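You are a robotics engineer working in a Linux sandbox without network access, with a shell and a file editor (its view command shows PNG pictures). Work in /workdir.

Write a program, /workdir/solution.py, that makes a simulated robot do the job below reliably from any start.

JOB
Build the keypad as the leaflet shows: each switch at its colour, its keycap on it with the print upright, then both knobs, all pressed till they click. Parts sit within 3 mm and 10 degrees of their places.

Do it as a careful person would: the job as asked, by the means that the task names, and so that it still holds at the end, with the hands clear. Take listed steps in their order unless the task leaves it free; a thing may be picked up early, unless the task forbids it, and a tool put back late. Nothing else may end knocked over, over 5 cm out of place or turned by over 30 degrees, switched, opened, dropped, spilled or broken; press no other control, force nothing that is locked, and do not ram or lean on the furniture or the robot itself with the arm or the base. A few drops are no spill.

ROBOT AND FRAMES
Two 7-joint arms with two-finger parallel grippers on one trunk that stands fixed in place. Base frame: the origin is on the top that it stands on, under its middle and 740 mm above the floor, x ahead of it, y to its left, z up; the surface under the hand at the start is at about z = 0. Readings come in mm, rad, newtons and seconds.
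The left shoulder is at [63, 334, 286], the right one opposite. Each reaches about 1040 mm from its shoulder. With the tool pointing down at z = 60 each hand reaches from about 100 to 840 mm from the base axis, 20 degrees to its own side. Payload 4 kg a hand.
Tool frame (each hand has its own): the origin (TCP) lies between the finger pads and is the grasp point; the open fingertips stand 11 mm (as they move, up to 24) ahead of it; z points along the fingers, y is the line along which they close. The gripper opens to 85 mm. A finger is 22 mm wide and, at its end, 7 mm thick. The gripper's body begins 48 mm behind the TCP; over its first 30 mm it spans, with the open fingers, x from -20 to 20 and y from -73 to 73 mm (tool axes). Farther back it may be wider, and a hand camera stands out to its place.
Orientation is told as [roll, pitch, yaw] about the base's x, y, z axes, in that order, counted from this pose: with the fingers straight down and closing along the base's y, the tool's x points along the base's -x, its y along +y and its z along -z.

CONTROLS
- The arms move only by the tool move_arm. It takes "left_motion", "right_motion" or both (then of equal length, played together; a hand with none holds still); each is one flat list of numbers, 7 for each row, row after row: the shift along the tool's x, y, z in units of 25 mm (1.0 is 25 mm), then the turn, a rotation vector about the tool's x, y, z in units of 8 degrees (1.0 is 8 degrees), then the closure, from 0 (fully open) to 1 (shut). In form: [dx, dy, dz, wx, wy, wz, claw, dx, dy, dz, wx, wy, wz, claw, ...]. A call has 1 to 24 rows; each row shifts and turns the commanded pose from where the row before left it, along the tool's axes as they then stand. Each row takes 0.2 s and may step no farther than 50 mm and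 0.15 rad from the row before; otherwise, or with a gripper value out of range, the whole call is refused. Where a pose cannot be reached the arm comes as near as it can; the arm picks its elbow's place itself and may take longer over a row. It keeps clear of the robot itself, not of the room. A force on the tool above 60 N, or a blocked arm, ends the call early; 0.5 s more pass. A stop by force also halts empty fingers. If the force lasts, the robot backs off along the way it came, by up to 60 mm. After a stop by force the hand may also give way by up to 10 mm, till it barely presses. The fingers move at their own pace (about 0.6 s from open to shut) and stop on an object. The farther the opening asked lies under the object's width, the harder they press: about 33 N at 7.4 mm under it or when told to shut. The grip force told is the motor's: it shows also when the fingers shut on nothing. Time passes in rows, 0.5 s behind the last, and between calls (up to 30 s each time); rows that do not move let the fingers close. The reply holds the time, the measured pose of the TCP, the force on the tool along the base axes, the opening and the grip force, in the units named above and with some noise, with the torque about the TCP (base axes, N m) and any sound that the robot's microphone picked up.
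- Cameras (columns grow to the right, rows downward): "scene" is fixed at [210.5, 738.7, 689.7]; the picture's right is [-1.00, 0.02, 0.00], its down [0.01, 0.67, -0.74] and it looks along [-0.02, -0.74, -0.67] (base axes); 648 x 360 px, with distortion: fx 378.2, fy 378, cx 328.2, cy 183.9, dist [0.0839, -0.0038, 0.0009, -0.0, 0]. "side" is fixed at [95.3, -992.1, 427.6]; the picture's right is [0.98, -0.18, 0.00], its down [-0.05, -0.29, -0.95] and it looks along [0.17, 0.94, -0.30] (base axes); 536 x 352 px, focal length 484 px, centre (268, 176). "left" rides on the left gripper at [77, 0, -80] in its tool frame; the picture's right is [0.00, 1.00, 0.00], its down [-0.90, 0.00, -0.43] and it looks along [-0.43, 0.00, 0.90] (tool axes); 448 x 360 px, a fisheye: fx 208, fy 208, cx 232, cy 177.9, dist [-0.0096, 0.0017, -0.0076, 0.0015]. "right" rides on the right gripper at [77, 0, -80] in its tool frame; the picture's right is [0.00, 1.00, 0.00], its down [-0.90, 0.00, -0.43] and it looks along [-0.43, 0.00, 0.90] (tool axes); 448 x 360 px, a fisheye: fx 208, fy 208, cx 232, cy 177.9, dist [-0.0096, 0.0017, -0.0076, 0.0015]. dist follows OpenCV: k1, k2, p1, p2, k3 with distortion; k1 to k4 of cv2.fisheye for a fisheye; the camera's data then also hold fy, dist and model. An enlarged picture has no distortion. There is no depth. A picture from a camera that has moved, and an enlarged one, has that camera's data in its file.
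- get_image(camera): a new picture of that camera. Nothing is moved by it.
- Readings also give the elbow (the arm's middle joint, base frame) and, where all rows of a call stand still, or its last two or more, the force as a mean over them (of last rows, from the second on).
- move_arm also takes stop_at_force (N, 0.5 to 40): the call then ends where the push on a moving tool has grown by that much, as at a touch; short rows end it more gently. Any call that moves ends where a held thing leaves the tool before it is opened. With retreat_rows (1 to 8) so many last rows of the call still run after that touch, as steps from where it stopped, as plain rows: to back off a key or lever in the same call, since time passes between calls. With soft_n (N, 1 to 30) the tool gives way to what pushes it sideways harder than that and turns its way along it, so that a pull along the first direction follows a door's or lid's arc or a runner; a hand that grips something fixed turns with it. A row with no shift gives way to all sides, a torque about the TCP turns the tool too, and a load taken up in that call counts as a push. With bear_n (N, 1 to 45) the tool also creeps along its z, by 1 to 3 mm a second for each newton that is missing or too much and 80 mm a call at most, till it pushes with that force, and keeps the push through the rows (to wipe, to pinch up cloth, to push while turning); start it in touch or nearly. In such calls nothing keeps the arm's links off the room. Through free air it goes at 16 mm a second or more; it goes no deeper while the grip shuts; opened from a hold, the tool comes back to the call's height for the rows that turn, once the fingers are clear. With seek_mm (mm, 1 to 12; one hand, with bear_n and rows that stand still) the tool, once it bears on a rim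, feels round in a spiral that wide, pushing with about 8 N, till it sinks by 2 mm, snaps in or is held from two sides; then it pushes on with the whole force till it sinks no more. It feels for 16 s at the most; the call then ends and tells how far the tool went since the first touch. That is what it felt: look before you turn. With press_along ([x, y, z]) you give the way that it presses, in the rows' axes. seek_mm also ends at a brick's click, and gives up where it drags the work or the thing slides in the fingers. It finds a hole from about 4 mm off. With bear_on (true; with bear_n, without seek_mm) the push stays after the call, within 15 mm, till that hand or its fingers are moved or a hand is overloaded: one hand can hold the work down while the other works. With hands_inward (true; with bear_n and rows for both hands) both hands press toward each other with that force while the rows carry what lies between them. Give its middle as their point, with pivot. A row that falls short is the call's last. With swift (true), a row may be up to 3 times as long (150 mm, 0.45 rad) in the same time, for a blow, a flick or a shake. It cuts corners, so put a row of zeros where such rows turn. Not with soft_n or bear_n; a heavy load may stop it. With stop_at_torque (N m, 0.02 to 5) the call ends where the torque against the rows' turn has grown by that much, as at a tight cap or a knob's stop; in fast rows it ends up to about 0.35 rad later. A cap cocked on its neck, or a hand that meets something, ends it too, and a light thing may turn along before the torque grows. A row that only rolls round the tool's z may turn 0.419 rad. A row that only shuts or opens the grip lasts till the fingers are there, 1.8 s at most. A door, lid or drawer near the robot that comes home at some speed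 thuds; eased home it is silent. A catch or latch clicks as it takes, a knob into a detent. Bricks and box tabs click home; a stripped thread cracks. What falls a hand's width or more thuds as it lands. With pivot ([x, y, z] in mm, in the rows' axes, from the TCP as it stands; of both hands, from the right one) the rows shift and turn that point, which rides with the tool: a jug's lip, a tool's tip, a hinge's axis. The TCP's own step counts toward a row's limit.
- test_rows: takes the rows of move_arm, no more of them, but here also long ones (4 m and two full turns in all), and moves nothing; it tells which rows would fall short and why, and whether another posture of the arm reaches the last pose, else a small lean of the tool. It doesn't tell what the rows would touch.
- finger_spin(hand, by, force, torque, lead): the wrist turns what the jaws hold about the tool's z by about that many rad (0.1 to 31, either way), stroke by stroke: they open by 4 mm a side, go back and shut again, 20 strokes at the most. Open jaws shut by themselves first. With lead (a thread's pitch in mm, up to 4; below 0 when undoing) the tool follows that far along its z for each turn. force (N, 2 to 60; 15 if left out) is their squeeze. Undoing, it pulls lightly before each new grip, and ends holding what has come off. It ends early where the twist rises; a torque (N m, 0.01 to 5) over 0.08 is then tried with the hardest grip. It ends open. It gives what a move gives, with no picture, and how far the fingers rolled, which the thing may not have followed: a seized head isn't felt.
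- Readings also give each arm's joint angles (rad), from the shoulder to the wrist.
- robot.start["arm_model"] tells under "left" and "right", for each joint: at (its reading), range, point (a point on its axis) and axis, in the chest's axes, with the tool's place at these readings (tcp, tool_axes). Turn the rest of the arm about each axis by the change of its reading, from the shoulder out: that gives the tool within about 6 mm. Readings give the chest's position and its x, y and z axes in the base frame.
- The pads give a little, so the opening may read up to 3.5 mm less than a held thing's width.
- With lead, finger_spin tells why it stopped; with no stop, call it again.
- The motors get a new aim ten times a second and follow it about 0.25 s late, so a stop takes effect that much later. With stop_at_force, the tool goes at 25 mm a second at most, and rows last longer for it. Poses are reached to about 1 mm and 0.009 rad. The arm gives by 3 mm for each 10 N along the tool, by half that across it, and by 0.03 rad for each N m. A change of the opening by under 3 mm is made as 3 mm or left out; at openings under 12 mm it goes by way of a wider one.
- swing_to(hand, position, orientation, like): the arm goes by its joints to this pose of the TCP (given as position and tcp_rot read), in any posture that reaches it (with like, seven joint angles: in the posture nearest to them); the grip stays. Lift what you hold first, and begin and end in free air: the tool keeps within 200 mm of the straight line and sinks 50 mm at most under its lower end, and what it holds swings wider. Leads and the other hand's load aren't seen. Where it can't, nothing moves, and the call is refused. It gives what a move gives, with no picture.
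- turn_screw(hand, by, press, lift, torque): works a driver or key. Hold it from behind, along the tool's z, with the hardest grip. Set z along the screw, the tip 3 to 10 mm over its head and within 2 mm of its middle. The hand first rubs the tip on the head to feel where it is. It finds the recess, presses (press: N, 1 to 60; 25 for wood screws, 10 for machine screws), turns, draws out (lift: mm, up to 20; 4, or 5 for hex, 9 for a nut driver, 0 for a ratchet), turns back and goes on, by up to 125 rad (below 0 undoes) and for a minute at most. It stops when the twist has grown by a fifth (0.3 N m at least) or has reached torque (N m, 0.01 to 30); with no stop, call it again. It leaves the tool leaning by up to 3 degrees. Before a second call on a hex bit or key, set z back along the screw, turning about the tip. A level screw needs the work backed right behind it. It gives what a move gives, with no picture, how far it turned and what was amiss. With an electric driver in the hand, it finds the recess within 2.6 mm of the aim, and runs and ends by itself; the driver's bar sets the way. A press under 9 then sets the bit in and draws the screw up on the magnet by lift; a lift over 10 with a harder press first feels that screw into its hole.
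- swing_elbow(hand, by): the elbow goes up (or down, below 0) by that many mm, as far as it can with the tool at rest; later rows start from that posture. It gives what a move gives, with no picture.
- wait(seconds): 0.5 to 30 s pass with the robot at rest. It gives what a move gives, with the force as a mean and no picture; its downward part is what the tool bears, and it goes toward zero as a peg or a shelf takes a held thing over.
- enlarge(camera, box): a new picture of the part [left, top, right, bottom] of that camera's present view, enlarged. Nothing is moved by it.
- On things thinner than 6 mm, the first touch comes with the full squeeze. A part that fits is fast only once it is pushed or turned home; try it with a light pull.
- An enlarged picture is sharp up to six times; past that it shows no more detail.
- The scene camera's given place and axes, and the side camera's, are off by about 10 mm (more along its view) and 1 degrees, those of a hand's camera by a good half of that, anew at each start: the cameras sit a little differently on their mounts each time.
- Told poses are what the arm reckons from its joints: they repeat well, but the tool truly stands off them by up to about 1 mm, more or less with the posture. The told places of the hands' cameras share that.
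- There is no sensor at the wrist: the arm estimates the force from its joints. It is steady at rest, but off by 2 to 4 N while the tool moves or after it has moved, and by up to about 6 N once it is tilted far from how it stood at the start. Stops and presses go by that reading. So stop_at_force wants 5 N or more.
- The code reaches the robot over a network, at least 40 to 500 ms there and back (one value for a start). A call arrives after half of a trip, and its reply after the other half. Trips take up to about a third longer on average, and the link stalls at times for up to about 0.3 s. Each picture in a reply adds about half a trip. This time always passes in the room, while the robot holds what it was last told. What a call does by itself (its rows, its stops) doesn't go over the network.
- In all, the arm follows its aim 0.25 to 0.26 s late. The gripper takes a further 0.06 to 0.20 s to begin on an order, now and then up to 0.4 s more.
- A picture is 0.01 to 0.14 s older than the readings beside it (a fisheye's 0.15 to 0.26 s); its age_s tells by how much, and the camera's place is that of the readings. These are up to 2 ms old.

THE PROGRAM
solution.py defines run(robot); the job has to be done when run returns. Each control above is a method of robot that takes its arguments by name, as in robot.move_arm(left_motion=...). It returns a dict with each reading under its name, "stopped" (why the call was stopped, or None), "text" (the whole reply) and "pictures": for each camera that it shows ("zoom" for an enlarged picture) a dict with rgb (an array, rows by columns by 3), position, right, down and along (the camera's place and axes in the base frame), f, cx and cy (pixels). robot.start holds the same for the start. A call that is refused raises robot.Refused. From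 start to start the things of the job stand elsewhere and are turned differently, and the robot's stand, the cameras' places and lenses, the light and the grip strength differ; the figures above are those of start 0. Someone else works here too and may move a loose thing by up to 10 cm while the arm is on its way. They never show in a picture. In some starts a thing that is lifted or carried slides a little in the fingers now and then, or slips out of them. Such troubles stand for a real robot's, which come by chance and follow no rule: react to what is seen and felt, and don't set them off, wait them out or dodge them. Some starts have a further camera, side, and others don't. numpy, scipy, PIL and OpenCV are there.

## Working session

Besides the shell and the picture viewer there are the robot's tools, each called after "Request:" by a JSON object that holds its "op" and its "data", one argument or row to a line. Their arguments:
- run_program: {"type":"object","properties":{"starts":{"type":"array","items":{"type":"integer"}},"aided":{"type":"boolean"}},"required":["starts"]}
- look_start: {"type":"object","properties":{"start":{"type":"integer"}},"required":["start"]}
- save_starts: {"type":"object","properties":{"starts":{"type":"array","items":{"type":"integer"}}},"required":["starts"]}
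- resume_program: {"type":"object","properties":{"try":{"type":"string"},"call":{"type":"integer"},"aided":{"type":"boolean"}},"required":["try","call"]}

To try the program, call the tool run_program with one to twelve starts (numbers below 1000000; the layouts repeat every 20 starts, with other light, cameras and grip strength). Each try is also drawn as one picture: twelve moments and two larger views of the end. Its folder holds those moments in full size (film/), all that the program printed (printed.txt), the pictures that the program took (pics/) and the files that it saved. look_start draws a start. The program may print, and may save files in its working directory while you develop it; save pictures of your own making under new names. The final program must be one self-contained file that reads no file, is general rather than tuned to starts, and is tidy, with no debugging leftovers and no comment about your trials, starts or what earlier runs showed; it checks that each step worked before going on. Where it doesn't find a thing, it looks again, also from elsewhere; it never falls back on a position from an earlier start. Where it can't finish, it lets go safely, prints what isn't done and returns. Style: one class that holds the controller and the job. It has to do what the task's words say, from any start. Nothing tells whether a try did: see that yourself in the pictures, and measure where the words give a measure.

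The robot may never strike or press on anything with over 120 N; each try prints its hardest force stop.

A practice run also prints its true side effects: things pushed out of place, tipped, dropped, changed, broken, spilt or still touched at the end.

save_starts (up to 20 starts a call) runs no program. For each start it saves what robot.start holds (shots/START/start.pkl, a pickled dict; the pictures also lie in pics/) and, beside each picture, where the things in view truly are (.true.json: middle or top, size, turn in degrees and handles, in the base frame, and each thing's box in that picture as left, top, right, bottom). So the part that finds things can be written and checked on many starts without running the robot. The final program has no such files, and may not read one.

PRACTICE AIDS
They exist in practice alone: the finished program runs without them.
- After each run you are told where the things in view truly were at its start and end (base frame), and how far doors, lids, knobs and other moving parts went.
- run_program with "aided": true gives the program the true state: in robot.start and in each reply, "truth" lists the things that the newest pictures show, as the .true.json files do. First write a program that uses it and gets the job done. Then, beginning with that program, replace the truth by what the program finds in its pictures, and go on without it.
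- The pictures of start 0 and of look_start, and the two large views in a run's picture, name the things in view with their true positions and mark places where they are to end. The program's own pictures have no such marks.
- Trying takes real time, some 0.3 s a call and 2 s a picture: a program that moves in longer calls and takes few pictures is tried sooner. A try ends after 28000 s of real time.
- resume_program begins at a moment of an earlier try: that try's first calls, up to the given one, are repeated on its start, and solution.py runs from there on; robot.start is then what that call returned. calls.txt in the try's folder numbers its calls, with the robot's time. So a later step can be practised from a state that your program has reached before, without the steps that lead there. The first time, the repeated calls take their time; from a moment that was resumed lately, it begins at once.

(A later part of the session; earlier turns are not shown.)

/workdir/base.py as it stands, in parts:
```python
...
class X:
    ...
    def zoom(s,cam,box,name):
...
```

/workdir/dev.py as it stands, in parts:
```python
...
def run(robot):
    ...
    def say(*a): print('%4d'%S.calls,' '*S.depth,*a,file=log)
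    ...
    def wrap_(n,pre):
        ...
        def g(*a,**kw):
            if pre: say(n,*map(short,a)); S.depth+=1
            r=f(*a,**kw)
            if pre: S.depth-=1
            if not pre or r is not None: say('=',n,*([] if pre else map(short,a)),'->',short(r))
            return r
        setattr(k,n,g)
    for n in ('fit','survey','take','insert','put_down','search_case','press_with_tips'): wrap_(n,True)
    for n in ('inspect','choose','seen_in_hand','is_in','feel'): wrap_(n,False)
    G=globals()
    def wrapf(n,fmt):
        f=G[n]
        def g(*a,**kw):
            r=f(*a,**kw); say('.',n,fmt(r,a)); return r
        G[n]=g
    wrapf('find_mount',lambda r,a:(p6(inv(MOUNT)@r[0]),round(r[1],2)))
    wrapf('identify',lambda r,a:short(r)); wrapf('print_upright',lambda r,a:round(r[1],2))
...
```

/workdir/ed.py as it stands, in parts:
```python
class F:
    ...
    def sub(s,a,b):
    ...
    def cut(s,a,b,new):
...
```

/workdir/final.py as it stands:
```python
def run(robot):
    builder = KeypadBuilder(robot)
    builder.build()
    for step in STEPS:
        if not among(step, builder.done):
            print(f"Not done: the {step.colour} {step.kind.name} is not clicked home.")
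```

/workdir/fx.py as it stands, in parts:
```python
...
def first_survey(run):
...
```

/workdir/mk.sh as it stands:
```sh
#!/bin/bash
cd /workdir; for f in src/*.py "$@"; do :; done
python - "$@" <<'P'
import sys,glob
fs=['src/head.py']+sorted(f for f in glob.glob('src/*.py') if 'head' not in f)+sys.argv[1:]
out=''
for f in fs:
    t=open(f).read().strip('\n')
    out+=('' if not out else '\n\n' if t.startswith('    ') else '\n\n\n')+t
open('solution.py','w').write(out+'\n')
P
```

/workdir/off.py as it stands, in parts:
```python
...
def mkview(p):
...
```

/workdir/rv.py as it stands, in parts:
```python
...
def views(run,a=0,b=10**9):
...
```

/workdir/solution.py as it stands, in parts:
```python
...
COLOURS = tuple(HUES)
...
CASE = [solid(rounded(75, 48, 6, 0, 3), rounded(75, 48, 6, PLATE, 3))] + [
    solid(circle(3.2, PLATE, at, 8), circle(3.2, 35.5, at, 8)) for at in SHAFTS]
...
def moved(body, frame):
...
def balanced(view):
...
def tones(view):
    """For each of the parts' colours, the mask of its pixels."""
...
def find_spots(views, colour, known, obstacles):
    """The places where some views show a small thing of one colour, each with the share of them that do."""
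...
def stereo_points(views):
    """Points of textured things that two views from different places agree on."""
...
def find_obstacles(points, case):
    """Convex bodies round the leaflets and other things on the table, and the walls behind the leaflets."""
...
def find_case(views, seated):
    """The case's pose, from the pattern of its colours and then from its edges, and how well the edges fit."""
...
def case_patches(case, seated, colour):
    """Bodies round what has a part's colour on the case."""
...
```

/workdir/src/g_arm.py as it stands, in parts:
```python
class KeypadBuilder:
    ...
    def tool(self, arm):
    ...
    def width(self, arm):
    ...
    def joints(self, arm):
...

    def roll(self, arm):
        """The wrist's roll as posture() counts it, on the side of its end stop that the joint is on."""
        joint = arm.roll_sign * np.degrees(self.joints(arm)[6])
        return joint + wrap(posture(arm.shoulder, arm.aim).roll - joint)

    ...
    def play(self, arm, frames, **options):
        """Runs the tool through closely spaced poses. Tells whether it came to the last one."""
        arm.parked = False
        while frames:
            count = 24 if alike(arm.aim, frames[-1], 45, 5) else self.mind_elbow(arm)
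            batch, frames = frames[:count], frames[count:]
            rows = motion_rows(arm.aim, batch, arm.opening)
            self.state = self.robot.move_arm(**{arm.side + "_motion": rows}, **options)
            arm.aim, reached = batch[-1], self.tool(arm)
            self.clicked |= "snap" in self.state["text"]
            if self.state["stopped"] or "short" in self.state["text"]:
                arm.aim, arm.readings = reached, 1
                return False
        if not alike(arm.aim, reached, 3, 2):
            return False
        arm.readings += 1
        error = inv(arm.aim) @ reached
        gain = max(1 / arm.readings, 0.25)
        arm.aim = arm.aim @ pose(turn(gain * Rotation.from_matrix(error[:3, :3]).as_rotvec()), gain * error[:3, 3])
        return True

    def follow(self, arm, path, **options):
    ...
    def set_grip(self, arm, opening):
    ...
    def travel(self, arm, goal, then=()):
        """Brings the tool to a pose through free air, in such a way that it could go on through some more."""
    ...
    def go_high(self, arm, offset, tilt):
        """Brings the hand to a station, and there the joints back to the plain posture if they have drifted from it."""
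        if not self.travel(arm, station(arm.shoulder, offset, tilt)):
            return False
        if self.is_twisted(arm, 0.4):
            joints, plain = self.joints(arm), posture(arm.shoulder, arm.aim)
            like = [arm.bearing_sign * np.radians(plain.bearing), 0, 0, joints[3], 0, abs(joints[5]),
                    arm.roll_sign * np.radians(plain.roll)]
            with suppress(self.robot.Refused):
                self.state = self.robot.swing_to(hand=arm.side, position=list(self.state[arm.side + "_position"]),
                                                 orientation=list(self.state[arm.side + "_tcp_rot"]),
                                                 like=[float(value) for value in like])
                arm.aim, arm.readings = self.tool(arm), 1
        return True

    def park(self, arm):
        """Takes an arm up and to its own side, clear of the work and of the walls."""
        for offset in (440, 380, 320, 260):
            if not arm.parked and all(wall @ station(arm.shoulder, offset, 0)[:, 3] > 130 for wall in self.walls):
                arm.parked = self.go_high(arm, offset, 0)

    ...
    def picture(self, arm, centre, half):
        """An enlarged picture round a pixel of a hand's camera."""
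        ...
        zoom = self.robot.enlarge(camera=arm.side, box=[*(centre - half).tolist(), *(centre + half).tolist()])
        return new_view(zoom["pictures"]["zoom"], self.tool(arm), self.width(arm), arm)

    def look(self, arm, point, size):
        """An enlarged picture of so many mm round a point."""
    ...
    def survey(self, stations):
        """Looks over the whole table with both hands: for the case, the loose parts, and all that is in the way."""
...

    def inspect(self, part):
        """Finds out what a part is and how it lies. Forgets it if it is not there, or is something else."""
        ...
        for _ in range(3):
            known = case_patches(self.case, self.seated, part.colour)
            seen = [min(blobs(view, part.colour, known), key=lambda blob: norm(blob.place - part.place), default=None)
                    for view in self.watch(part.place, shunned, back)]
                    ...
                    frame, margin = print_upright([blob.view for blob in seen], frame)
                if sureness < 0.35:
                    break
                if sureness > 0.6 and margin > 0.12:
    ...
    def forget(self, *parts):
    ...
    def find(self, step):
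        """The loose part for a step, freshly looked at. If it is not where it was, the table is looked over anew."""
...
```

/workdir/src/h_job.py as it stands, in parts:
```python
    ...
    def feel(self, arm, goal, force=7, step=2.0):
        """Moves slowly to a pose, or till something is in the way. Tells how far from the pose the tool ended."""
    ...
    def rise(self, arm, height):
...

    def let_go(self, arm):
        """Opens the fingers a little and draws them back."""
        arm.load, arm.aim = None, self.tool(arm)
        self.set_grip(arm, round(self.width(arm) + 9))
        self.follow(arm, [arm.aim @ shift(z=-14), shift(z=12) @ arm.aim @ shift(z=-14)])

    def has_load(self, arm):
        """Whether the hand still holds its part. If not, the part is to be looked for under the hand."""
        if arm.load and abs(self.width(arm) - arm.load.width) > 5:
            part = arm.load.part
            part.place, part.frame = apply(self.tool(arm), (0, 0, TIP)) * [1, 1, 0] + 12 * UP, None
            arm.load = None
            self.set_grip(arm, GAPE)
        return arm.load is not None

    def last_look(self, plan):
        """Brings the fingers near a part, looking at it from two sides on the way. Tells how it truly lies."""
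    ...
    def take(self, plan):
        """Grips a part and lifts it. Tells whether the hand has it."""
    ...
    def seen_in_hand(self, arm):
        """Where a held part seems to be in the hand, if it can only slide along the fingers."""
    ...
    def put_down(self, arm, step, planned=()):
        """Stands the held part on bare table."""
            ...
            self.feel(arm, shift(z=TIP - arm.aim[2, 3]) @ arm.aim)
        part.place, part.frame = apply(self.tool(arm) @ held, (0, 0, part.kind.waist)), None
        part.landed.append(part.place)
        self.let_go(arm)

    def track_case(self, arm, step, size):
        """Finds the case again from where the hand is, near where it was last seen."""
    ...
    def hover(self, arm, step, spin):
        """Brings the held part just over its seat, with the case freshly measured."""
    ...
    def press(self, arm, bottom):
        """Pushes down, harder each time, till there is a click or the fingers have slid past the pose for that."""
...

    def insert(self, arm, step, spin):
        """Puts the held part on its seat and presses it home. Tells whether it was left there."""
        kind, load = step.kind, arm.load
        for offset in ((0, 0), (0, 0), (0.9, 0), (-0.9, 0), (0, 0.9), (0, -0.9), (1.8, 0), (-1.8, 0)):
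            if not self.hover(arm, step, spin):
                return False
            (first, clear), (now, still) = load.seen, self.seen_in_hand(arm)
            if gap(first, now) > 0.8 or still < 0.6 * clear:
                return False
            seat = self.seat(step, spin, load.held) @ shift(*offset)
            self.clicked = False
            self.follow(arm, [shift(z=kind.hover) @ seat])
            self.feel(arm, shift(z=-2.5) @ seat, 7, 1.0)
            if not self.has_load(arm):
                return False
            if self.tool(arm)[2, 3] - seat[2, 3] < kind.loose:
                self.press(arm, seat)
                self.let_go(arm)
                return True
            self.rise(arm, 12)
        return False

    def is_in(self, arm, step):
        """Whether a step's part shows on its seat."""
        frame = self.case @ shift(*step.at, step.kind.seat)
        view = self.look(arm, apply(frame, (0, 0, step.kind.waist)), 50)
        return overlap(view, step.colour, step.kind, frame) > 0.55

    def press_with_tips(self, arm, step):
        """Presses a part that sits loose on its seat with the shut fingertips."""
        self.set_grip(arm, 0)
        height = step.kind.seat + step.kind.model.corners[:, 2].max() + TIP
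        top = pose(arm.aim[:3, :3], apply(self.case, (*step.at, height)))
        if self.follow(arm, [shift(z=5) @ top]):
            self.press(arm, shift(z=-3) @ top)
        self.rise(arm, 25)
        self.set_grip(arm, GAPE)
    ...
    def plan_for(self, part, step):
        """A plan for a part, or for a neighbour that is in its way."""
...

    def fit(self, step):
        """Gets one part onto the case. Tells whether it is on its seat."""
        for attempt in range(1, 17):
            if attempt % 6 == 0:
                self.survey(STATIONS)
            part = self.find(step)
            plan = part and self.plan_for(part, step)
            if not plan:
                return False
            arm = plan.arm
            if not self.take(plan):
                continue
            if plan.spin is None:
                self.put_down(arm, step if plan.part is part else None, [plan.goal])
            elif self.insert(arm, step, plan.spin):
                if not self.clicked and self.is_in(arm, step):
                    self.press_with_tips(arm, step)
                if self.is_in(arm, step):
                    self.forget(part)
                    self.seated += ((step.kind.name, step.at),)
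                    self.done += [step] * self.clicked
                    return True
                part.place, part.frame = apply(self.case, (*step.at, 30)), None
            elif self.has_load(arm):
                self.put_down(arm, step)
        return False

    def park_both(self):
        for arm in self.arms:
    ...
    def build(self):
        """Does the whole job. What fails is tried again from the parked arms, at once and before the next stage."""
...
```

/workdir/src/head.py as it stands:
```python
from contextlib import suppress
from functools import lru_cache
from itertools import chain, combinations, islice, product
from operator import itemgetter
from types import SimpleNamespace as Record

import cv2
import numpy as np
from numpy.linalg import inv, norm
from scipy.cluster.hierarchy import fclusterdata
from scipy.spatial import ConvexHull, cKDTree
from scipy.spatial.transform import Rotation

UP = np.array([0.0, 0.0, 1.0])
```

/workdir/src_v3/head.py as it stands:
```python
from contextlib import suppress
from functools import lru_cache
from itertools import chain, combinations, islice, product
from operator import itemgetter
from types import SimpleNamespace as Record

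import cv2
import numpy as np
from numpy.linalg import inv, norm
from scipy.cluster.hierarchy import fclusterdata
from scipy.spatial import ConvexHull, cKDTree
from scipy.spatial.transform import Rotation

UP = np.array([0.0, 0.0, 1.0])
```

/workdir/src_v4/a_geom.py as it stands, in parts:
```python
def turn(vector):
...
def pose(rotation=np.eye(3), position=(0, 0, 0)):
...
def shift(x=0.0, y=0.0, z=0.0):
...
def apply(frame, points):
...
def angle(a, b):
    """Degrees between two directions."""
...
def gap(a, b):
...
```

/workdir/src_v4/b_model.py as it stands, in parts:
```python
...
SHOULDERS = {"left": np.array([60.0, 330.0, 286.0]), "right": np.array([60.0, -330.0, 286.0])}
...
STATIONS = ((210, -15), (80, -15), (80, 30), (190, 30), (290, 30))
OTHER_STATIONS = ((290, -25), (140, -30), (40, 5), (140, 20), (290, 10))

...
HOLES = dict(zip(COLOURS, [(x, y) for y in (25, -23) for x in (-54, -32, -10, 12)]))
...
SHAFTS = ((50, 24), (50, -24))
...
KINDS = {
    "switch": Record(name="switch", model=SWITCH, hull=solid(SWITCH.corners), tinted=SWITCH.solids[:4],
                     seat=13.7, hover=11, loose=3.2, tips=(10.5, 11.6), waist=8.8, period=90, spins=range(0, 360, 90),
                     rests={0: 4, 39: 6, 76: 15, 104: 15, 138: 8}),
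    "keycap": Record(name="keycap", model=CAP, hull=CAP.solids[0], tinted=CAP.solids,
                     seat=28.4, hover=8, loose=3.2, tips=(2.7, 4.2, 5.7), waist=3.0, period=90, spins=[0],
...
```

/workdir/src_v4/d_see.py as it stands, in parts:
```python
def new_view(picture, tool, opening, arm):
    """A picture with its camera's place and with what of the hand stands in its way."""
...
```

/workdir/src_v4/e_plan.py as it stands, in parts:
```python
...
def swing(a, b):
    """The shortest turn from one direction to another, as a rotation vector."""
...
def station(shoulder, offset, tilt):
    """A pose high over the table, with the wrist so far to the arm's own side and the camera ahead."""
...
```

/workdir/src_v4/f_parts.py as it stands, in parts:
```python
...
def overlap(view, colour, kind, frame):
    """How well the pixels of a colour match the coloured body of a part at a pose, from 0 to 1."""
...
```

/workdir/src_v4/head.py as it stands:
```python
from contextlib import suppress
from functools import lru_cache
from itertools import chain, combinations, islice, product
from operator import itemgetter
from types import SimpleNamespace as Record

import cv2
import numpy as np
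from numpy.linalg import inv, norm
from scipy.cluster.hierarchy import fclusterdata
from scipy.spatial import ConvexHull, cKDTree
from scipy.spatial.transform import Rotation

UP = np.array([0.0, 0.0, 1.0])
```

```bash
cd /workdir && cat > a6.py <<'P'
from fx import *
import solution as S
for run in sys.argv[1:]:
    V=first_survey(run); case,_=find_case(V,()); F,W=find_obstacles(stereo_points(V),case)
    parts=[s for c in COLOURS for s in find_spots(V,c,case_patches(case,(),c),F) if s.belief>0.2]
    out=[]
    for thr in (1.2,1.3,1.4):
        for v in V:
            hue,sat,val=cv2.split(cv2.cvtColor(balanced(v),cv2.COLOR_RGB2HSV))
            tones(v)['white']=((val>thr)&(sat<0.14)).astype(np.uint8)&v.open
        sp=find_spots(V,'white',[moved(b,case) for b in CASE],F)
        sp=[s for s in sp if s.belief>0.2]
        lone=[s for s in sp if min(norm(p.place-s.place) for p in parts)>19]
        out.append(f"{thr}: n{len(sp)} "+' '.join(f"({s.place[0]:.0f},{s.place[1]:.0f}){s.belief:.1f}" for s in lone))
    print(run[4:],' | '.join(out))
P
python a6.py 018_start{24,29,30,31,33,34,35,36} 017_start2{3,6,7,8} | cut -c1-330
```

```text
start24 1.2: n66 (459,-307)0.6 (429,26)1.0 (466,-595)0.8 (441,-604)0.6 (-108,-533)1.0 (809,-172)0.3 (409,-139)0.4 (443,-2)0.3 (460,48)0.2 (467,23)0.3 (509,-114)0.2 (1187,284)0.3 (1051,50)0.2 (970,-443)0.3 (0,348)0.2 (370,-7)0.2 (435,-131)0.2 (430,67)0.2 (-299,-208)0.5 (-226,-157)0.3 (-110,-99)0.2 (-86,-1)0.2 (-83,13)0.2 (-79,-10
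start29 1.2: n68 (470,69)0.9 (370,84)1.0 (366,161)1.0 (365,45)1.0 (461,-340)0.5 (339,256)0.8 (358,5)0.5 (1205,223)0.3 (1023,-439)0.3 (1052,-405)0.3 (1276,-967)0.4 (1347,-1000)0.4 (851,-212)0.3 (824,-231)0.2 (317,391)0.2 (333,355)0.2 (-165,-459)0.3 (-141,-481)0.2 (-114,-494)0.3 (-96,-485)0.3 (-151,16)0.2 (-107,-432)0.2 (1465,247)
start30 1.2: n88 (345,-11)1.0 (370,46)1.0 (908,724)0.5 (420,-552)0.8 (288,333)0.4 (302,-71)0.4 (777,803)0.3 (798,770)0.2 (1100,-98)0.2 (1077,-108)0.2 (1090,-160)0.3 (1125,-270)0.3 (831,-189)0.3 (412,-339)0.3 (412,-256)0.3 (1573,-495)0.3 (1814,-496)0.3 (1820,-461)0.4 (1552,-466)0.3 (1806,-709)0.3 (283,293)0.2 (292,282)0.2 (-271,-
start31 1.2: n65 (470,34)0.9 (449,184)1.0 (460,-340)0.6 (460,-260)0.4 (1045,-87)0.4 (293,383)0.5 (337,258)0.5 (357,-208)0.4 (373,-178)0.5 (479,-174)0.2 (1742,551)0.3 (471,-560)0.4 (279,393)0.2 (289,248)0.2 (373,-223)0.2 (1185,1152)0.3 (1204,1026)0.2 (1212,1185)0.3 (1223,1026)0.2 (1224,1163)0.3 (1254,1209)0.3 (1271,249)0.2 (1386,
start33 1.2: n82 (446,83)1.0 (294,135)1.0 (290,198)1.0 (338,267)1.0 (460,-309)0.6 (316,128)0.8 (289,35)0.6 (443,-644)0.8 (470,-598)0.5 (468,-514)0.5 (444,-600)0.4 (1012,-222)0.3 (469,-554)0.4 (319,283)0.2 (356,277)0.2 (289,271)0.2 (354,510)0.3 (358,484)0.3 (-101,537)0.3 (311,60)0.2 (329,55)0.2 (371,10)0.2 (378,50)0.2 (382,-5)0.2
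start34 1.2: n44 (462,108)0.6 (461,-259)0.6 (461,-339)0.6 (314,450)1.0 (330,278)1.0 (457,154)0.4 (337,407)0.5 (289,-67)0.4 (322,-46)0.4 (346,265)0.2 (317,405)0.2 (317,417)0.2 (353,409)0.2 (291,-118)0.2 (332,-66)0.2 (1060,1320)0.5 (1066,1013)0.2 (1081,1057)0.2 (1262,-171)0.3 (262,-125)0.2 (226,-752)0.5 (389,-751)0.3 (472,-635)0.2
start35 1.2: n79 (460,-258)0.6 (460,-339)0.6 (399,59)0.8 (420,123)0.6 (470,-405)0.3 (1362,1184)0.7 (1227,-580)0.3 (443,-549)0.5 (310,-247)0.2 (388,-434)0.2 (1196,-1061)0.2 (1227,-235)0.2 (1260,-96)0.2 (1282,-132)0.3 (1241,1068)0.2 (1348,1109)0.2 (1350,1146)0.3 (1370,1374)0.5 (1391,1254)0.3 (1390,1172)0.3 (1403,1091)0.2 (1442,111
start36 1.2: n58 (461,-210)0.6 (460,-289)0.7 (407,206)0.6 (352,51)0.4 (316,298)0.5 (410,266)0.3 (313,26)0.4 (464,-349)0.2 (470,-460)0.3 (468,-544)0.4 (469,-500)0.4 (348,112)0.2 (289,434)0.2 (388,-380)0.2 (1745,-277)0.2 (1787,-307)0.2 (1803,-327)0.2 (1795,-272)0.2 (1821,-343)0.2 (1830,-286)0.2 (1833,-327)0.2 (1852,27)0.3 (346,11)
start23 1.2: n111 (411,178)1.0 (429,39)0.8 (443,-720)1.0 (461,-308)0.4 (462,-449)0.6 (293,286)0.5 (313,188)0.4 (280,-48)0.4 (1133,-55)0.3 (352,-54)0.4 (959,-244)0.3 (-104,435)0.2 (341,296)0.2 (298,235)0.2 (354,293)0.2 (-102,533)0.3 (1233,152)0.3 (1206,-1106)0.2 (1232,195)0.3 (1334,28)0.3 (1334,49)0.3 (1348,68)0.3 (1355,-310)0.2 
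start26 1.2: n165 (471,212)0.8 (433,54)0.8 (284,-55)0.8 (341,-130)0.8 (311,-90)0.6 (347,-146)0.8 (348,-163)0.8 (321,-15)0.8 (1008,-974)0.8 (461,-340)0.4 (289,260)0.5 (298,279)0.5 (315,393)0.5 (338,254)0.5 (280,2)0.5 (-110,-208)0.5 (312,-48)0.4 (317,-29)0.4 (279,-132)0.5 (287,-121)0.5 (310,-156)0.5 (286,-162)0.5 (461,-262)0.3 (-9
start27 1.2: n77 (454,242)0.8 (336,356)1.0 (461,-160)0.6 (346,19)1.0 (320,104)1.0 (316,484)0.8 (277,66)0.5 (423,195)0.5 (333,40)0.6 (461,-239)0.3 (289,471)0.5 (315,438)0.5 (354,350)0.5 (277,337)0.4 (279,99)0.5 (288,10)0.5 (297,66)0.3 (1015,-91)0.2 (389,-649)0.5 (-185,494)0.2 (-112,476)0.2 (302,105)0.2 (317,15)0.2 (277,482)0.2 (2
start28 1.2: n121 (460,-160)0.7 (453,205)0.4 (469,-450)0.7 (226,65)0.3 (393,159)0.8 (469,-365)0.4 (469,-495)0.6 (461,-239)0.3 (1174,160)0.3 (1114,-809)0.3 (468,-705)0.7 (1076,-407)0.3 (466,-297)0.2 (1125,516)0.3 (1017,-102)0.2 (1060,-429)0.3 (1071,-20)0.2 (-315,-322)0.5 (-270,-322)0.3 (-128,-1)0.2 (316,782)0.5 (800,1323)0.5 (812
```

```bash
cd /workdir && cat > a7.py <<'P'
from rv import *
import re
res={}
for run in sys.argv[1:]:
    L=open(f'runs/{run}/log.txt').read().split('\n'); P={p['call']:p for p in pickle.load(open(f'/workdir/runs/{run}/views.pkl','rb'))}
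    for l in L:
        m=re.search(r'= is_in (\w+) (\w+)-(\w+) -> (\w+)',l)
        if m:
            p=P[int(l[:4])]; p['rgb']=cv2.imdecode(p['jpg'],1); v=mkview(p); c,k=m[2],m[3]
            ats=[HOLES[c]] if c!='black' else [a for a in SHAFTS if ('knob',a) not in p['seated']][:1]
            f=lambda kind,at,c=c: overlap(v,c,KINDS[kind],p['case']@shift(*at,KINDS[kind].seat))
            res.setdefault(k,[]).append(f(k,ats[0]))
            if k=='switch': res.setdefault('nocap',[]).append(f('keycap',ats[0]))
            if k=='keycap' and c=='pink' or k=='switch' and c in('green','pink'): res.setdefault('noknob',[]).extend(f('knob',a,'black') for a in SHAFTS)
for k,x in res.items(): print(k,len(x),np.percentile(x,[0,5,50,95,100]).round(2))
P
python a7.py 018_start{24,29,30,31,33,34,36} 017_start2{3,6,7,8}
```

```text
switch 87 [0.78 0.86 0.93 0.97 0.97]
nocap 87 [0.47 0.47 0.5  0.62 0.64]
noknob 64 [0.   0.   0.   0.25 0.31]
keycap 87 [0.76 0.8  0.87 0.92 0.93]
knob 23 [0.64 0.77 0.92 0.96 0.98]
```

```bash
cd /workdir && cat > a6.py <<'P'
from fx import *
for run in sys.argv[1:]:
    V=first_survey(run); case,_=find_case(V,()); F,W=find_obstacles(stereo_points(V),case)
    print(run[4:],[w.round(2).tolist() for w in W],[[min([round(w@station(s,o,t)[:,3]) for w in W]) for o,t in ((440,-10),(440,25),(290,30),(80,30))] for s in SHOULDERS.values()])
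P
python a6.py 018_start{24,29,30,31,33,34,35,36} 017_start2{3,6,7,8} 016_start2{0,1,2,5} | cut -c1-230
```

```text
start24 [[-1.0, -0.1, 0.0, 713.45], [-1.0, 0.0, -0.0, 752.37]] [[395, 211, 202, 223], [475, 291, 260, 239]]
start29 [[-1.0, 0.07, -0.0, 722.27], [-1.0, 0.0, -0.0, 755.6]] [[475, 291, 258, 244], [418, 234, 220, 234]]
start30 [[-1.0, -0.0, 0.0, 694.68], [-1.0, -0.02, 0.0, 695.38]] [[410, 226, 205, 209], [419, 235, 211, 210]]
start31 [[-1.0, 0.01, -0.0, 761.07], [-1.0, -0.03, 0.0, 743.03]] [[454, 269, 250, 256], [479, 294, 267, 261]]
start33 [[-1.0, -0.01, 0.0, 748.65], [-1.0, -0.1, 0.0, 724.49]] [[407, 223, 214, 235], [477, 292, 267, 250]]
start34 [[-1.0, -0.01, 0.0, 747.99], [-1.0, 0.01, -0.0, 736.94]] [[464, 280, 255, 253], [457, 273, 250, 252]]
start35 [[-1.0, -0.01, 0.0, 733.27], [-1.0, -0.01, 0.0, 748.45]] [[452, 268, 245, 248], [462, 278, 252, 250]]
start36 [[-1.0, -0.0, 0.0, 752.44], [-0.99, -0.1, 0.0, 725.5]] [[406, 223, 214, 235], [478, 294, 269, 252]]
start23 [[-1.0, -0.03, 0.0, 742.21], [-1.0, -0.02, 0.0, 745.65]] [[453, 269, 249, 256], [477, 292, 266, 260]]
start26 [[-1.0, 0.06, -0.0, 722.72], [-1.0, 0.01, -0.0, 756.43]] [[474, 290, 257, 244], [420, 236, 221, 234]]
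start27 [[-1.0, -0.01, 0.0, 735.19], [-1.0, 0.01, -0.0, 757.0], [0.25, 0.97, -0.0, 464.86]] [[457, 272, 249, 250], [108, 154, 252, 251]]
start28 [[-1.0, -0.01, 0.0, 748.44], [-1.0, 0.01, -0.0, 707.67]] [[435, 250, 225, 224], [428, 244, 221, 223]]
start20 [[-1.0, -0.03, 0.0, 694.46]] [[406, 222, 202, 208], [431, 246, 218, 212]]
start21 [[-1.0, 0.02, -0.0, 765.73], [-1.0, 0.0, -0.0, 731.22]] [[455, 271, 247, 247], [454, 270, 246, 247]]
start22 [[-1.0, 0.01, -0.0, 634.47]] [[362, 178, 152, 151], [354, 170, 147, 149]]
start25 [[-0.01, -1.0, 0.0, 467.93], [0.06, -1.0, -0.0, 400.51]] [[-22, -10, 141, 351], [857, 868, 720, 510]]
```

```bash
cd /workdir && cat > sl.py <<'P'
import sys,re
for d in sys.argv[1:]:
    L=open(d+'/log.txt').read().split('\n'); ctx=''; step=''; n=0
    for i,l in enumerate(L):
        b=l[5:].strip()
        if b.startswith('fit '): step=b[4:]
        if b.startswith(('take','insert','put_down')): ctx=b.split()[0]; c0=int(l[:4])
        if 'held thing left' in b and n<5:
            n+=1; nxt=[x[5:].strip() for x in L[i:] if '= inspect' in x][:1]
            print(d[5:],l[:4],step,ctx,'+%d'%(int(l[:4])-c0),re.search(r'\[[^]]*\]',b)[0],re.search(r' w \S+',b)[0],nxt[0][10:] if nxt else '')
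P
python sl.py runs/01[3-8]_start* 2>/dev/null | grep -v start35 | cut -c1-160
```

```text
(no output)
```

```bash
cd /workdir && python sl.py $(dirname $(ls runs/01[0-8]_start*/log.txt)) 2>&1 | grep -v start35 | cut -c1-160 | tail -40
```

```text
012_start0  486 red-keycap insert +2 [221.6, -59.1, 93.7]  w 0.0 red@[259. -38.   7.] keycap T179 -> True
012_start0  955 blue-keycap insert +2 [216.5, 6.3, 94.2]  w 0.0 blue@[204. -36.  30.] keycap T36 -> True
012_start12 1036 blue-keycap insert +2 [221.4, 42.1, 93.7]  w 0.0 blue@[228.  33.   3.] keycap T0 -> True
012_start2  155 red-switch insert +2 [255.1, 69.0, 89.7]  w 0.0 red@[249.   8.  10.] keycap T0 -> True
012_start2  504 teal-switch take +10 [436.3, -132.8, 40.0]  w 0.0 teal@[ 443. -144.    7.] switch T104 -> True
012_start2  552 teal-switch put_down +2 [446.0, -156.7, 83.9]  w 0.0 teal@[ 451. -149.   12.] -> False
016_start21  611 pink-switch put_down +4 [419.6, 45.4, 53.8]  w 0.0 pink@[428.  32.   7.] switch T38 -> True
016_start25  551 red-keycap insert +2 [454.5, -56.2, 93.6]  w 0.0 red@[ 406. -119.    7.] keycap T172 -> True
017_start23  480 pink-switch insert +2 [239.1, 108.7, 88.7]  w 0.0 pink@[239. 109.  12.] -> False
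017_start26  749 blue-keycap put_down +2 [194.8, -104.9, 73.7]  w 0.0 blue@[ 195. -105.   12.] -> False
017_start28  456 yellow-switch put_down +2 [352.8, 127.4, 89.8]  w 0.0 yellow@[301.  82.   9.] keycap T0 -> True
018_start24  590 green-keycap take +12 [171.4, -87.5, 60.0]  w 0.0 green@[161. -95.   9.] keycap T98 -> True
018_start24  742 purple-keycap insert +2 [249.8, 8.2, 92.5]  w 0.0 purple@[224.  10.   6.] keycap T175 -> True
018_start24  805 purple-keycap put_down +2 [299.8, -25.7, 90.3]  w 0.0 purple@[327. -33.   5.] keycap T162 -> True
018_start33  833 pink-keycap insert +5 [165.0, 86.5, 69.5]  w 0.0 pink@[223. 123.   7.] keycap T179 -> True
018_start34  144 red-switch insert +4 [328.4, 176.6, 65.8]  w 0.0 red@[327. 177.  24.] switch T0 -> True
018_start36  727 green-keycap insert +2 [278.8, -75.7, 91.8]  w 0.0 green@[ 307. -127.   10.] keycap T152 -> True
```

```bash
cd /workdir && python - <<'P'
from ed import F
F('b_model.py').sub("OTHER_STATIONS = ((290, -25), (140, -30), (40, 5), (140, 20), (290, 10))","OTHER_STATIONS = ((440, -10), (290, -25), (140, -30), (40, 5), (140, 20), (290, 10), (440, 25))")
g=F('g_arm.py')
g.sub("""            self.clicked |= "snap" in self.state["text"]
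""","""            self.listen(self.state)
""")
g.sub("""    def roll(self, arm):""","""    def listen(self, reply):
        \"\"\"Notes whether the last sound was of a part snapping home or of one popping off.\"\"\"
        snap, pop = reply["text"].rfind("snap"), reply["text"].rfind("pop")
        if snap != pop:
            self.clicked = snap > pop

    def roll(self, arm):""")
g.sub("""        if not self.travel(arm, station(arm.shoulder, offset, tilt)):
            return False""","""        goal = station(arm.shoulder, offset, tilt)
        if any(wall @ goal[:, 3] < 130 for wall in self.walls) or not self.travel(arm, goal):
            return False""")
g.sub("""            if not arm.parked and all(wall @ station(arm.shoulder, offset, 0)[:, 3] > 130 for wall in self.walls):
                arm.parked = self.go_high(arm, offset, 0)""","""            arm.parked = arm.parked or self.go_high(arm, offset, 0)""")
g.sub("""        return new_view(zoom["pictures"]""","""        self.listen(zoom)
        return new_view(zoom["pictures"]""")
g.sub("""            known = case_patches(self.case, self.seated, part.colour)
""","""            beside = [(name, at) for name, at in self.seated if not self.is_over(part.place, at)]
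            known = case_patches(self.case, beside, part.colour)
""")
g.sub("""                if sureness < 0.35:
                    break""","""                if sureness < 0.35 or any(name == kind.name and self.is_on_seat(kind, frame, at)
                                          for name, at in self.seated):
                    break""")
g.sub("""    def inspect(self, part):""","""    def is_over(self, point, at):
        return norm(apply(inv(self.case), point)[:2] - at) < 8

    def is_on_seat(self, kind, frame, at):
        local = inv(self.case @ shift(*at, kind.seat)) @ frame
        return norm(local[:3, 3] / [4, 4, 2]) < 1 and angle(local[:3, 2], UP) < 6

    def inspect(self, part):""")
h=F('h_job.py')
h.cut("    def let_go(self, arm):","    def last_look(self, plan):",'''    def let_go(self, arm):
        """Opens the fingers a little and draws them back. What they held is to be looked for under them."""
        part, held = arm.load.part, arm.load.held
        arm.load, arm.aim = None, self.tool(arm)
        part.place, part.frame = apply(arm.aim @ held, (0, 0, part.kind.waist)), None
        part.place[2] = min(part.place[2], 32 if norm((part.place - self.case[:3, 3])[:2]) < 70 else 12)
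        self.set_grip(arm, max(round(self.width(arm) + 9), 23))
        self.follow(arm, [arm.aim @ shift(z=-14), shift(z=12) @ arm.aim @ shift(z=-14)])

    def has_load(self, arm):
        """Whether the hand still holds its part."""
        if arm.load and abs(self.width(arm) - arm.load.width) > 5:
            self.let_go(arm)
        return arm.load is not None

''')
h.sub("""        part.place, part.frame = apply(self.tool(arm) @ held, (0, 0, part.kind.waist)), None
        part.landed.append(part.place)
        self.let_go(arm)
""","""        self.let_go(arm)
        part.landed.append(part.place)
""")
h.cut("    def insert(self, arm, step, spin):","    def press_with_tips",'''    def insert(self, arm, step, spin):
        """Puts the held part on its seat, presses it and lets go. Keeps it if it has slid or finds no way in."""
        kind, load = step.kind, arm.load
        for offset in ((0, 0), (0, 0), (0.9, 0), (-0.9, 0), (0, 0.9), (0, -0.9), (1.8, 0), (-1.8, 0)):
            self.clicked = False
            if not self.hover(arm, step, spin):
                return
            (first, clear), (now, still) = load.seen, self.seen_in_hand(arm)
            if gap(first, now) > 0.8 or still < 0.6 * clear:
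                return
            seat = self.seat(step, spin, load.held) @ shift(*offset)
            self.follow(arm, [shift(z=kind.hover) @ seat])
            if self.has_load(arm):
                self.feel(arm, shift(z=-2.5) @ seat, 7, 1.0)
            if not self.has_load(arm):
                return
            if self.clicked or self.tool(arm)[2, 3] - seat[2, 3] < kind.loose:
                self.press(arm, seat)
                self.let_go(arm)
                return
            self.rise(arm, 12)

    def is_in(self, arm, step):
        """Whether a step's part shows on its seat. A bare switch looks somewhat like its keycap."""
        frame = self.case @ shift(*step.at, step.kind.seat)
        view = self.look(arm, apply(frame, (0, 0, step.kind.waist)), 50)
        least = 0.7 if step.kind.name == "keycap" and not self.clicked else 0.5
        return overlap(view, step.colour, step.kind, frame) > least

    def is_home(self, arm, step):
        """Whether a step's part, under the open hand, is on its seat and has clicked there, if need be when pressed."""
        if not self.clicked and self.is_in(arm, step):
            self.press_with_tips(arm, step)
        return self.clicked and self.is_in(arm, step)

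''')
h.cut("    def fit(self, step):","    def park_both",'''    def fit(self, step):
        """Gets one part onto the case. Tells whether it has clicked home."""
        self.clicked = False
        for attempt in range(1, 17):
            if attempt % 6 == 0:
                self.survey(STATIONS)
            part = self.find(step)
            plan = part and self.plan_for(part, step)
            if not plan:
                return False
            arm = plan.arm
            if plan.spin is None:
                if self.take(plan):
                    self.put_down(arm, step if plan.part is part else None, [plan.goal])
                continue
            if self.is_on_seat(part.kind, part.frame, step.at):
                self.travel(arm, plan.hold.tool @ shift(z=-26))
            elif self.take(plan):
                self.insert(arm, step, plan.spin)
            if self.has_load(arm):
                self.put_down(arm, step)
            elif self.is_over(arm.aim[:3, 3], step.at) and self.is_home(arm, step):
                self.forget(part)
                self.seated += ((step.kind.name, step.at),)
                return True
        return False

''')
P
grep -n "self.done\|builder.done\|k.done" src/*.py final.py dev.py; cat ed.py
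```

```text
src/g_arm.py:9:        self.case, self.seated, self.done = None, (), []
final.py:5:        if not among(step, builder.done):
dev.py:70:        k.build(); un=[s for s in STEPS if not among(s,k.done)]; print('undone',[short(s) for s in un],'calls',S.calls,'real',round(time.time()-S.t0))
class F:
    def __init__(s,n): s.n='/workdir/'+(n if '/' in n or n in('dev.py','final.py','sm.py') else 'src/'+n); s.s=open(s.n).read()
    def sub(s,a,b):
        assert a in s.s,a
        s.s=s.s.replace(a,b); return s.save()
    def cut(s,a,b,new):
        i=s.s.index(a); j=s.s.index(b,i) if b else len(s.s)
        s.s=s.s[:i]+new+s.s[j:]; return s.save()
    def save(s): open(s.n,'w').write(s.s); return s
```

```bash
cd /workdir && python - <<'P'
from ed import F
h=F('h_job.py')
h.cut("    def is_home(self, arm, step):","    def press_with_tips",'''    def secure(self, arm, step):
        """Whether a step's part is on its seat under the open hand. Presses it if it has not clicked there yet."""
        if not self.is_over(arm.aim[:3, 3], step.at):
            return False
        if not self.clicked and self.is_in(arm, step):
            self.press_with_tips(arm, step)
        return self.is_in(arm, step)

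''')
h.sub("""        top = pose(arm.aim[:3, :3], apply(self.case, (*step.at, height)))""","""        top = pose(turn(swing(arm.aim[:3, 2], -UP)) @ arm.aim[:3, :3], apply(self.case, (*step.at, height)))""")
h.sub('''Tells whether it has clicked home."""
        self.clicked = False''','''Tells whether it is on its seat."""
        self.clicked = False''')
h.sub("""            if self.is_on_seat(part.kind, part.frame, step.at):
""","""            on_seat = self.is_on_seat(part.kind, part.frame, step.at)
            if on_seat:
""")
h.sub("""            elif self.is_over(arm.aim[:3, 3], step.at) and self.is_home(arm, step):
                self.forget(part)
                self.seated += ((step.kind.name, step.at),)
""","""            elif self.secure(arm, step) and (self.clicked or on_seat):
                self.forget(part)
                self.seated += ((step.kind.name, step.at),)
                self.done += [step] * self.clicked
""")
P
sed -n '/    def press_with_tips/,$p' src/h_job.py | head -75; grep -n "insert" sm.py dev.py | cut -c1-200
```

```text
    def press_with_tips(self, arm, step):
        """Presses a part that sits loose on its seat with the shut fingertips."""
        self.set_grip(arm, 0)
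        height = step.kind.seat + step.kind.model.corners[:, 2].max() + TIP
        top = pose(turn(swing(arm.aim[:3, 2], -UP)) @ arm.aim[:3, :3], apply(self.case, (*step.at, height)))
        if self.follow(arm, [shift(z=5) @ top]):
            self.press(arm, shift(z=-3) @ top)
        self.rise(arm, 25)
        self.set_grip(arm, GAPE)

    # The job

    def plan_for(self, part, step):
        """A plan for a part, or for a neighbour that is in its way."""
        for other in self.neighbours(part, 48):
            if other.frame is None and among(other, self.parts):
                self.inspect(other)
        plan = self.choose(part, step)
        for other in self.neighbours(part, 48):
            plan = plan or other.frame is not None and self.choose(other, None)
        return plan or self.choose(part, step, brushing=True)

    def fit(self, step):
        """Gets one part onto the case. Tells whether it is on its seat."""
        self.clicked = False
        for attempt in range(1, 17):
            if attempt % 6 == 0:
                self.survey(STATIONS)
            part = self.find(step)
            plan = part and self.plan_for(part, step)
            if not plan:
                return False
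            arm = plan.arm
            if plan.spin is None:
                if self.take(plan):
                    self.put_down(arm, step if plan.part is part else None, [plan.goal])
                continue
            on_seat = self.is_on_seat(part.kind, part.frame, step.at)
            if on_seat:
                self.travel(arm, plan.hold.tool @ shift(z=-26))
            elif self.take(plan):
                self.insert(arm, step, plan.spin)
            if self.has_load(arm):
                self.put_down(arm, step)
            elif self.secure(arm, step) and (self.clicked or on_seat):
                self.forget(part)
                self.seated += ((step.kind.name, step.at),)
                self.done += [step] * self.clicked
                return True
        return False

    def park_both(self):
        for arm in self.arms:
            self.park(arm)

    def build(self):
        """Does the whole job. What fails is tried again from the parked arms, at once and before the next stage."""
        self.calibrate()
        if not any(self.survey(stations) for stations in (STATIONS, OTHER_STATIONS)):
            return
        for kind in KINDS.values():
            missed = []
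            for step in STEPS:
                ready = kind.name != "keycap" or ("switch", step.at) in self.seated
                if step.kind is kind and ready and not self.fit(step):
                    self.park_both()
                    missed += [] if self.fit(step) else [step]
            for step in missed:
                self.fit(step)
        self.park_both()
sm.py:18:        elif b.startswith('= insert') and b.endswith('False'): e='IN!'
dev.py:52:    for n in ('fit','survey','take','insert','put_down','search_case','press_with_tips'): wrap_(n,True)
```

```bash
cd /workdir && python - <<'P'
from ed import F
F('dev.py').sub("'is_in','feel'): wrap_(n,False)","'is_in','feel','secure'): wrap_(n,False)")
F('sm.py').sub("""b.startswith('= insert') and b.endswith('False'): e='IN!'""","""b.startswith('= secure') and b.endswith('False'): e='SEC!'
        elif b.startswith('DROP'): e=b""")
s=open('dev.py').read()
hook='''    rng=np.random.default_rng(int(abs(robot.start['left_position'][0])*10)); feel0=k.feel; dropped=set()
    def feel(arm,goal,force=7,step=2.0):
        if step==1.0 and arm.load and (key:=(arm.load.part.colour,arm.load.part.kind.name)) not in dropped:
            dropped.add(key)
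            if rng.random()<0.6:
                d=rng.normal(0,1,2)*rng.choice([0.3,2,4]); say('DROP',*d.round(1))
                k.follow(arm,[shift(*d,rng.uniform(0,6))@arm.aim]); k.set_grip(arm,30); k.follow(arm,[shift(z=25)@arm.aim]); k.set_grip(arm,0); k.follow(arm,[arm.aim]); return 9
        return feel0(arm,goal,force,step)
    k.feel=feel
    try:
        k.build()'''
open('dev2.py','w').write(s.replace("    try:\n        k.build()",hook))
P
./mk.sh dev.py && python -c "import solution"; awk 'length>120{print FILENAME": "FNR}' src/*.py
```

```text
(no output)
```

Request:
{"op": "run_program", "data": {
  "starts": [34,35]
}}

```text
start 34: the program ran to its end; ended at 1026 s after 1162 calls; force stops 0; side effects: none; picture: runs/019_start34/film.png
truly, at the start (base frame, mm): keypad case middle [298.0, 125.0, 18.0], turned -94.0 degrees; red key switch middle [334.0, 363.0, 18.0], turned -93.0 degrees; red keycap middle [435.0, -95.0, 5.0], turned 161.0 degrees; orange key switch middle [212.0, 249.0, 9.0], turned 131.0 degrees; orange keycap middle [134.0, -40.0, 5.0], turned -19.0 degrees; yellow key switch middle [462.0, 204.0, 9.0], turned 171.0 degrees; yellow keycap middle [324.0, -87.0, 11.0], turned -176.0 degrees; green key switch middle [314.0, 453.0, 8.0], turned -100.0 degrees; green keycap middle [254.0, -192.0, 11.0], turned 16.0 degrees; teal key switch middle [267.0, 264.0, 13.0], turned 81.0 degrees; teal keycap middle [215.0, 103.0, 5.0], turned -111.0 degrees; blue key switch middle [332.0, 319.0, 18.0], turned -93.0 degrees; blue keycap middle [393.0, -130.0, 5.0], turned -8.0 degrees; purple key switch middle [228.0, 290.0, 9.0], turned 19.0 degrees; purple keycap middle [277.0, -142.0, 11.0], turned -7.0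 degrees; pink key switch middle [425.0, 283.0, 9.0], turned -152.0 degrees
truly, at the end (base frame, mm): keypad case middle [296.0, 125.0, 18.0], turned -92.0 degrees; red key switch middle [322.0, 178.0, 23.0], turned -92.0 degrees; red keycap middle [322.0, 178.0, 33.0], turned -92.0 degrees; orange key switch middle [322.0, 156.0, 23.0], turned 178.0 degrees; orange keycap middle [322.0, 156.0, 33.0], turned -92.0 degrees; yellow key switch middle [321.0, 134.0, 23.0], turned 178.0 degrees; yellow keycap middle [321.0, 134.0, 33.0], turned -92.0 degrees; green key switch middle [320.0, 112.0, 23.0], turned -92.0 degrees; green keycap middle [320.0, 112.0, 33.0], turned -92.0 degrees; teal key switch middle [274.0, 179.0, 23.0], turned 88.0 degrees; teal keycap middle [274.0, 179.0, 33.0], turned -92.0 degrees; blue key switch middle [274.0, 157.0, 23.0], turned 88.0 degrees; blue keycap middle [274.0, 157.0, 33.0], turned -92.0 degrees; purple key switch middle [273.0, 135.0, 23.0], turned -2.0 degrees; purple keycap middle [273.0, 135.0, 33.0], turned -92.0 degrees; pink key switch middle [272.0, 113.0, 23.0], turned 178.0 degrees
undone [] calls 1162 real 956
cpu 82

start 35: the program ran to its end; ended at 1620 s after 1369 calls; force stops 0; side effects: none; picture: runs/019_start35/film.png
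truly, at the start (base frame, mm): keypad case middle [272.0, 123.0, 18.0], turned -93.0 degrees; red key switch middle [451.0, 332.0, 9.0], turned -58.0 degrees; red keycap middle [464.0, -67.0, 5.0], turned -179.0 degrees; orange key switch middle [293.0, 298.0, 18.0], turned -90.0 degrees; orange keycap middle [293.0, -58.0, 11.0], turned -4.0 degrees; yellow key switch middle [415.0, 166.0, 9.0], turned 51.0 degrees; yellow keycap middle [423.0, -5.0, 5.0], turned 180.0 degrees; green key switch middle [192.0, 308.0, 9.0], turned -144.0 degrees; green keycap middle [221.0, -167.0, 5.0], turned 85.0 degrees; teal key switch middle [307.0, 233.0, 12.0], turned 105.0 degrees; teal keycap middle [189.0, 81.0, 5.0], turned -80.0 degrees; blue key switch middle [471.0, 218.0, 9.0], turned 6.0 degrees; blue keycap middle [362.0, -171.0, 8.0], turned -145.0 degrees; purple key switch middle [320.0, 332.0, 13.0], turned -123.0 degrees; purple keycap middle [293.0, -102.0, 11.0], turned -2.0 degrees; pink key switch middle [414.0, 289.0, 9.0], turned 90.0 degrees
truly, at the end (base frame, mm): keypad case middle [268.0, 122.0, 18.0], turned -92.0 degrees; red key switch middle [295.0, 175.0, 23.0], turned -92.0 degrees; red keycap middle [295.0, 175.0, 33.0], turned -92.0 degrees; orange key switch middle [294.0, 153.0, 23.0], turned -2.0 degrees; orange keycap middle [294.0, 153.0, 33.0], turned -92.0 degrees; yellow key switch middle [294.0, 131.0, 23.0], turned 88.0 degrees; yellow keycap middle [294.0, 131.0, 33.0], turned -92.0 degrees; green key switch middle [293.0, 109.0, 23.0], turned 178.0 degrees; green keycap middle [293.0, 109.0, 33.0], turned -92.0 degrees; teal key switch middle [247.0, 176.0, 23.0], turned -92.0 degrees; teal keycap middle [247.0, 176.0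, 33.0], turned -92.0 degrees; blue key switch middle [246.0, 154.0, 23.0], turned -2.0 degrees; blue keycap middle [246.0, 154.0, 33.0], turned -92.0 degrees; purple key switch middle [246.0, 132.0, 23.0], turned 88.0 degrees; purple keycap middle [246.0, 132.0, 33.0], turned -92.0 degrees; pink key switch middle [245.0, 110.0, 23.0], turned 88.0 degrees
undone [] calls 1369 real 1280
cpu 92
```

```bash
cd /workdir && python sm.py runs/019_start* | cut -c1-300; ./mk.sh dev2.py && python -c "import solution" && grep -c DROP solution.py
```

```text
== runs/019_start34 short 0 undone [] calls 1162 real 956
cpu 82
   plain: Rd1.5 Rd1.3 Rd0.5 Rd0.9 Ld0.8 Ld0.5 Ld1.2 Ld-0.5 Ld1.2 Rd0.8 Rd1.0 Rd0.7 Rd1.5 Rd1.0 Rd1.1
   109 red-switch  i i L {stopped in row 3 (left hand): SLIP} T! SEC! i L15 P i L30 P i L37 {t forearm leant on something, up to 15 N} d1.6 *25
   315 green-switch  i S! S! i L60 P i L38 d1.4 *25
   651 blue-switch  i R P i R d1.2 *25
== runs/019_start35 short 3 undone [] calls 1369 real 1280
cpu 92
   plain: Ld1.2 Rd1.1 Ld1.6 Ld0.8 Ld0.1 Ld0.5 Ld0.6 Rd0.3 Rd0.2 Rd1.7
   157 orange-switch  i i R P i R d1.1 *25
   274 green-switch  i R {stopped in row 4 (right hand): SLIP} SEC! I! S! i R15 P i R30 P i R36 d-0.1 *25
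   484 teal-switch  i R P i R30 P i R36 d1.2 *25
   576 blue-switch  I! S! i i L35 d1.4 *25
   722 purple-switch  i R {stopped in row 5 (right hand): SLIP} SEC! I! S! i L30 P i R37 d1.4 *25
   1135 blue-keycap  i R20 d0.9 *25
   1168 purple-keycap  i R {stopped in row 3 (right hand): SLIP} T! SEC! i R P i R d0.8 *25
   1332 black-knob  i R d0.8 *25 {heard: pop} *
1
```

```bash
cd /workdir && grep -n -B8 -A6 "leant" runs/019_start34/log.txt | cut -c5-260; grep -c "leant" runs/01[6-9]*/log.txt | grep -v ":0"; python - <<'P'
import numpy as np
np.set_printoptions(suppress=True,linewidth=200,precision=2)
J=np.load('/workdir/runs/019_start34/joints.npy')
import re
c=[int(l[:4]) for l in open('/workdir/runs/019_start34/log.txt') if 'leant' in l][0]
print(J[(J[:,0]>c-16)&(J[:,0]<c+8)&(J[:,1]==1)])
P
```

```text
196   = take -> True
196   put_down left red-switch ([ 341.9    0.    25.6 -172.1    0.    52.6])
203    > left [341.3, -0.2, 26.8] F [-0.7, 2.1, 5.2] w 15.6 7 []
203    = feel left [ 341.9    0.    24.8 -172.1    0.    52.6] -> 2.06
213   . identify (switch [334.7  -0.2   1.6 -56.5   0.6 170.6] 0.90)
213   = inspect red@[329.  -0.   9.] switch T37 -> True
215   = choose red@[329.  -0.   9.] switch T37 red-switch -> PLAN left red lean37 yaw-0 open26 cost0.0 held[   0.     0.    34.8    0.  -180.    -0. ] spin270 goal[328. 176.  51.] gl0 T0
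215   take PLAN left red lean37 yaw-0 open26 cost0.0 held[   0.     0.    34.8    0.  -180.    -0. ] spin270 goal[328. 176.  51.] gl0 T0
224    > left [313.4, -0.4, 28.3] F [1.7, 1.0, -1.3] w 26.5 7 ['the left forearm leant on something, up to 15 N']
224    = feel left [313.5   0.1  29.1 170.7  -0.5  56.6] -> 0.90
226    = seen_in_hand left -> ([   0.6    0.    34.3   -0.2 -178.2    0.3] 0.88)
227   = take -> True
227   insert left red-switch 270
230    . fit_case ([298.9 124.8   0.6  -0.   -0.4 -94.2] 0.95)
232    . fit_case ([298.3 124.5   0.5   0.1  -0.4 -94.1] 0.82)
runs/016_start22/log.txt:2
runs/019_start34/log.txt:1
[[209.     1.   283.3   89.9   87.6  209.   232.1  666.9    0.61   0.44  -0.27   2.19   0.23   0.53  -0.53]
 [212.     1.   328.4   -0.8   67.8  247.9  172.   627.     0.72   0.63  -0.24   1.89   0.24   0.65  -0.58]
 [216.     1.   328.4   -1.    67.7  247.9  172.   627.     0.72   0.63  -0.24   1.89   0.24   0.65  -0.58]
 [218.     1.   240.9  -49.    59.1  -41.2   56.   588.     1.94   0.76   0.52   2.12   0.78   0.43  -2.28]
 [221.     1.   300.9    0.8   46.6  -32.    34.   571.     1.89   0.82   0.7    2.27   1.18   0.15  -2.56]
 [223.     1.   304.     0.5   40.9  -23.9   29.1  568.1    1.86   0.83   0.67   2.27   1.32   0.16  -2.7 ]
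 [224.     1.   313.4   -0.4   28.3  -16.6   15.9  554.9    1.83   0.87   0.66   2.25   1.48   0.14  -2.86]
 [225.     1.   313.4   -0.4   28.2  -16.6   15.9  554.9    1.83   0.87   0.66   2.25   1.48   0.14  -2.86]
 [227.     1.   302.6    0.1   57.9   10.9   51.9  598.1    1.77   0.73   0.52   2.25   1.26   0.3   -2.61]
 [229.     1.   327.8  176.5   90.   238.   318.   666.9    0.1    0.45  -0.54   2.25   0.46   0.54  -0.92]
 [231.     1.   326.8  177.    64.   260.9  303.   655.     0.16   0.51  -0.46   2.28   0.52   0.45  -0.98]]
```

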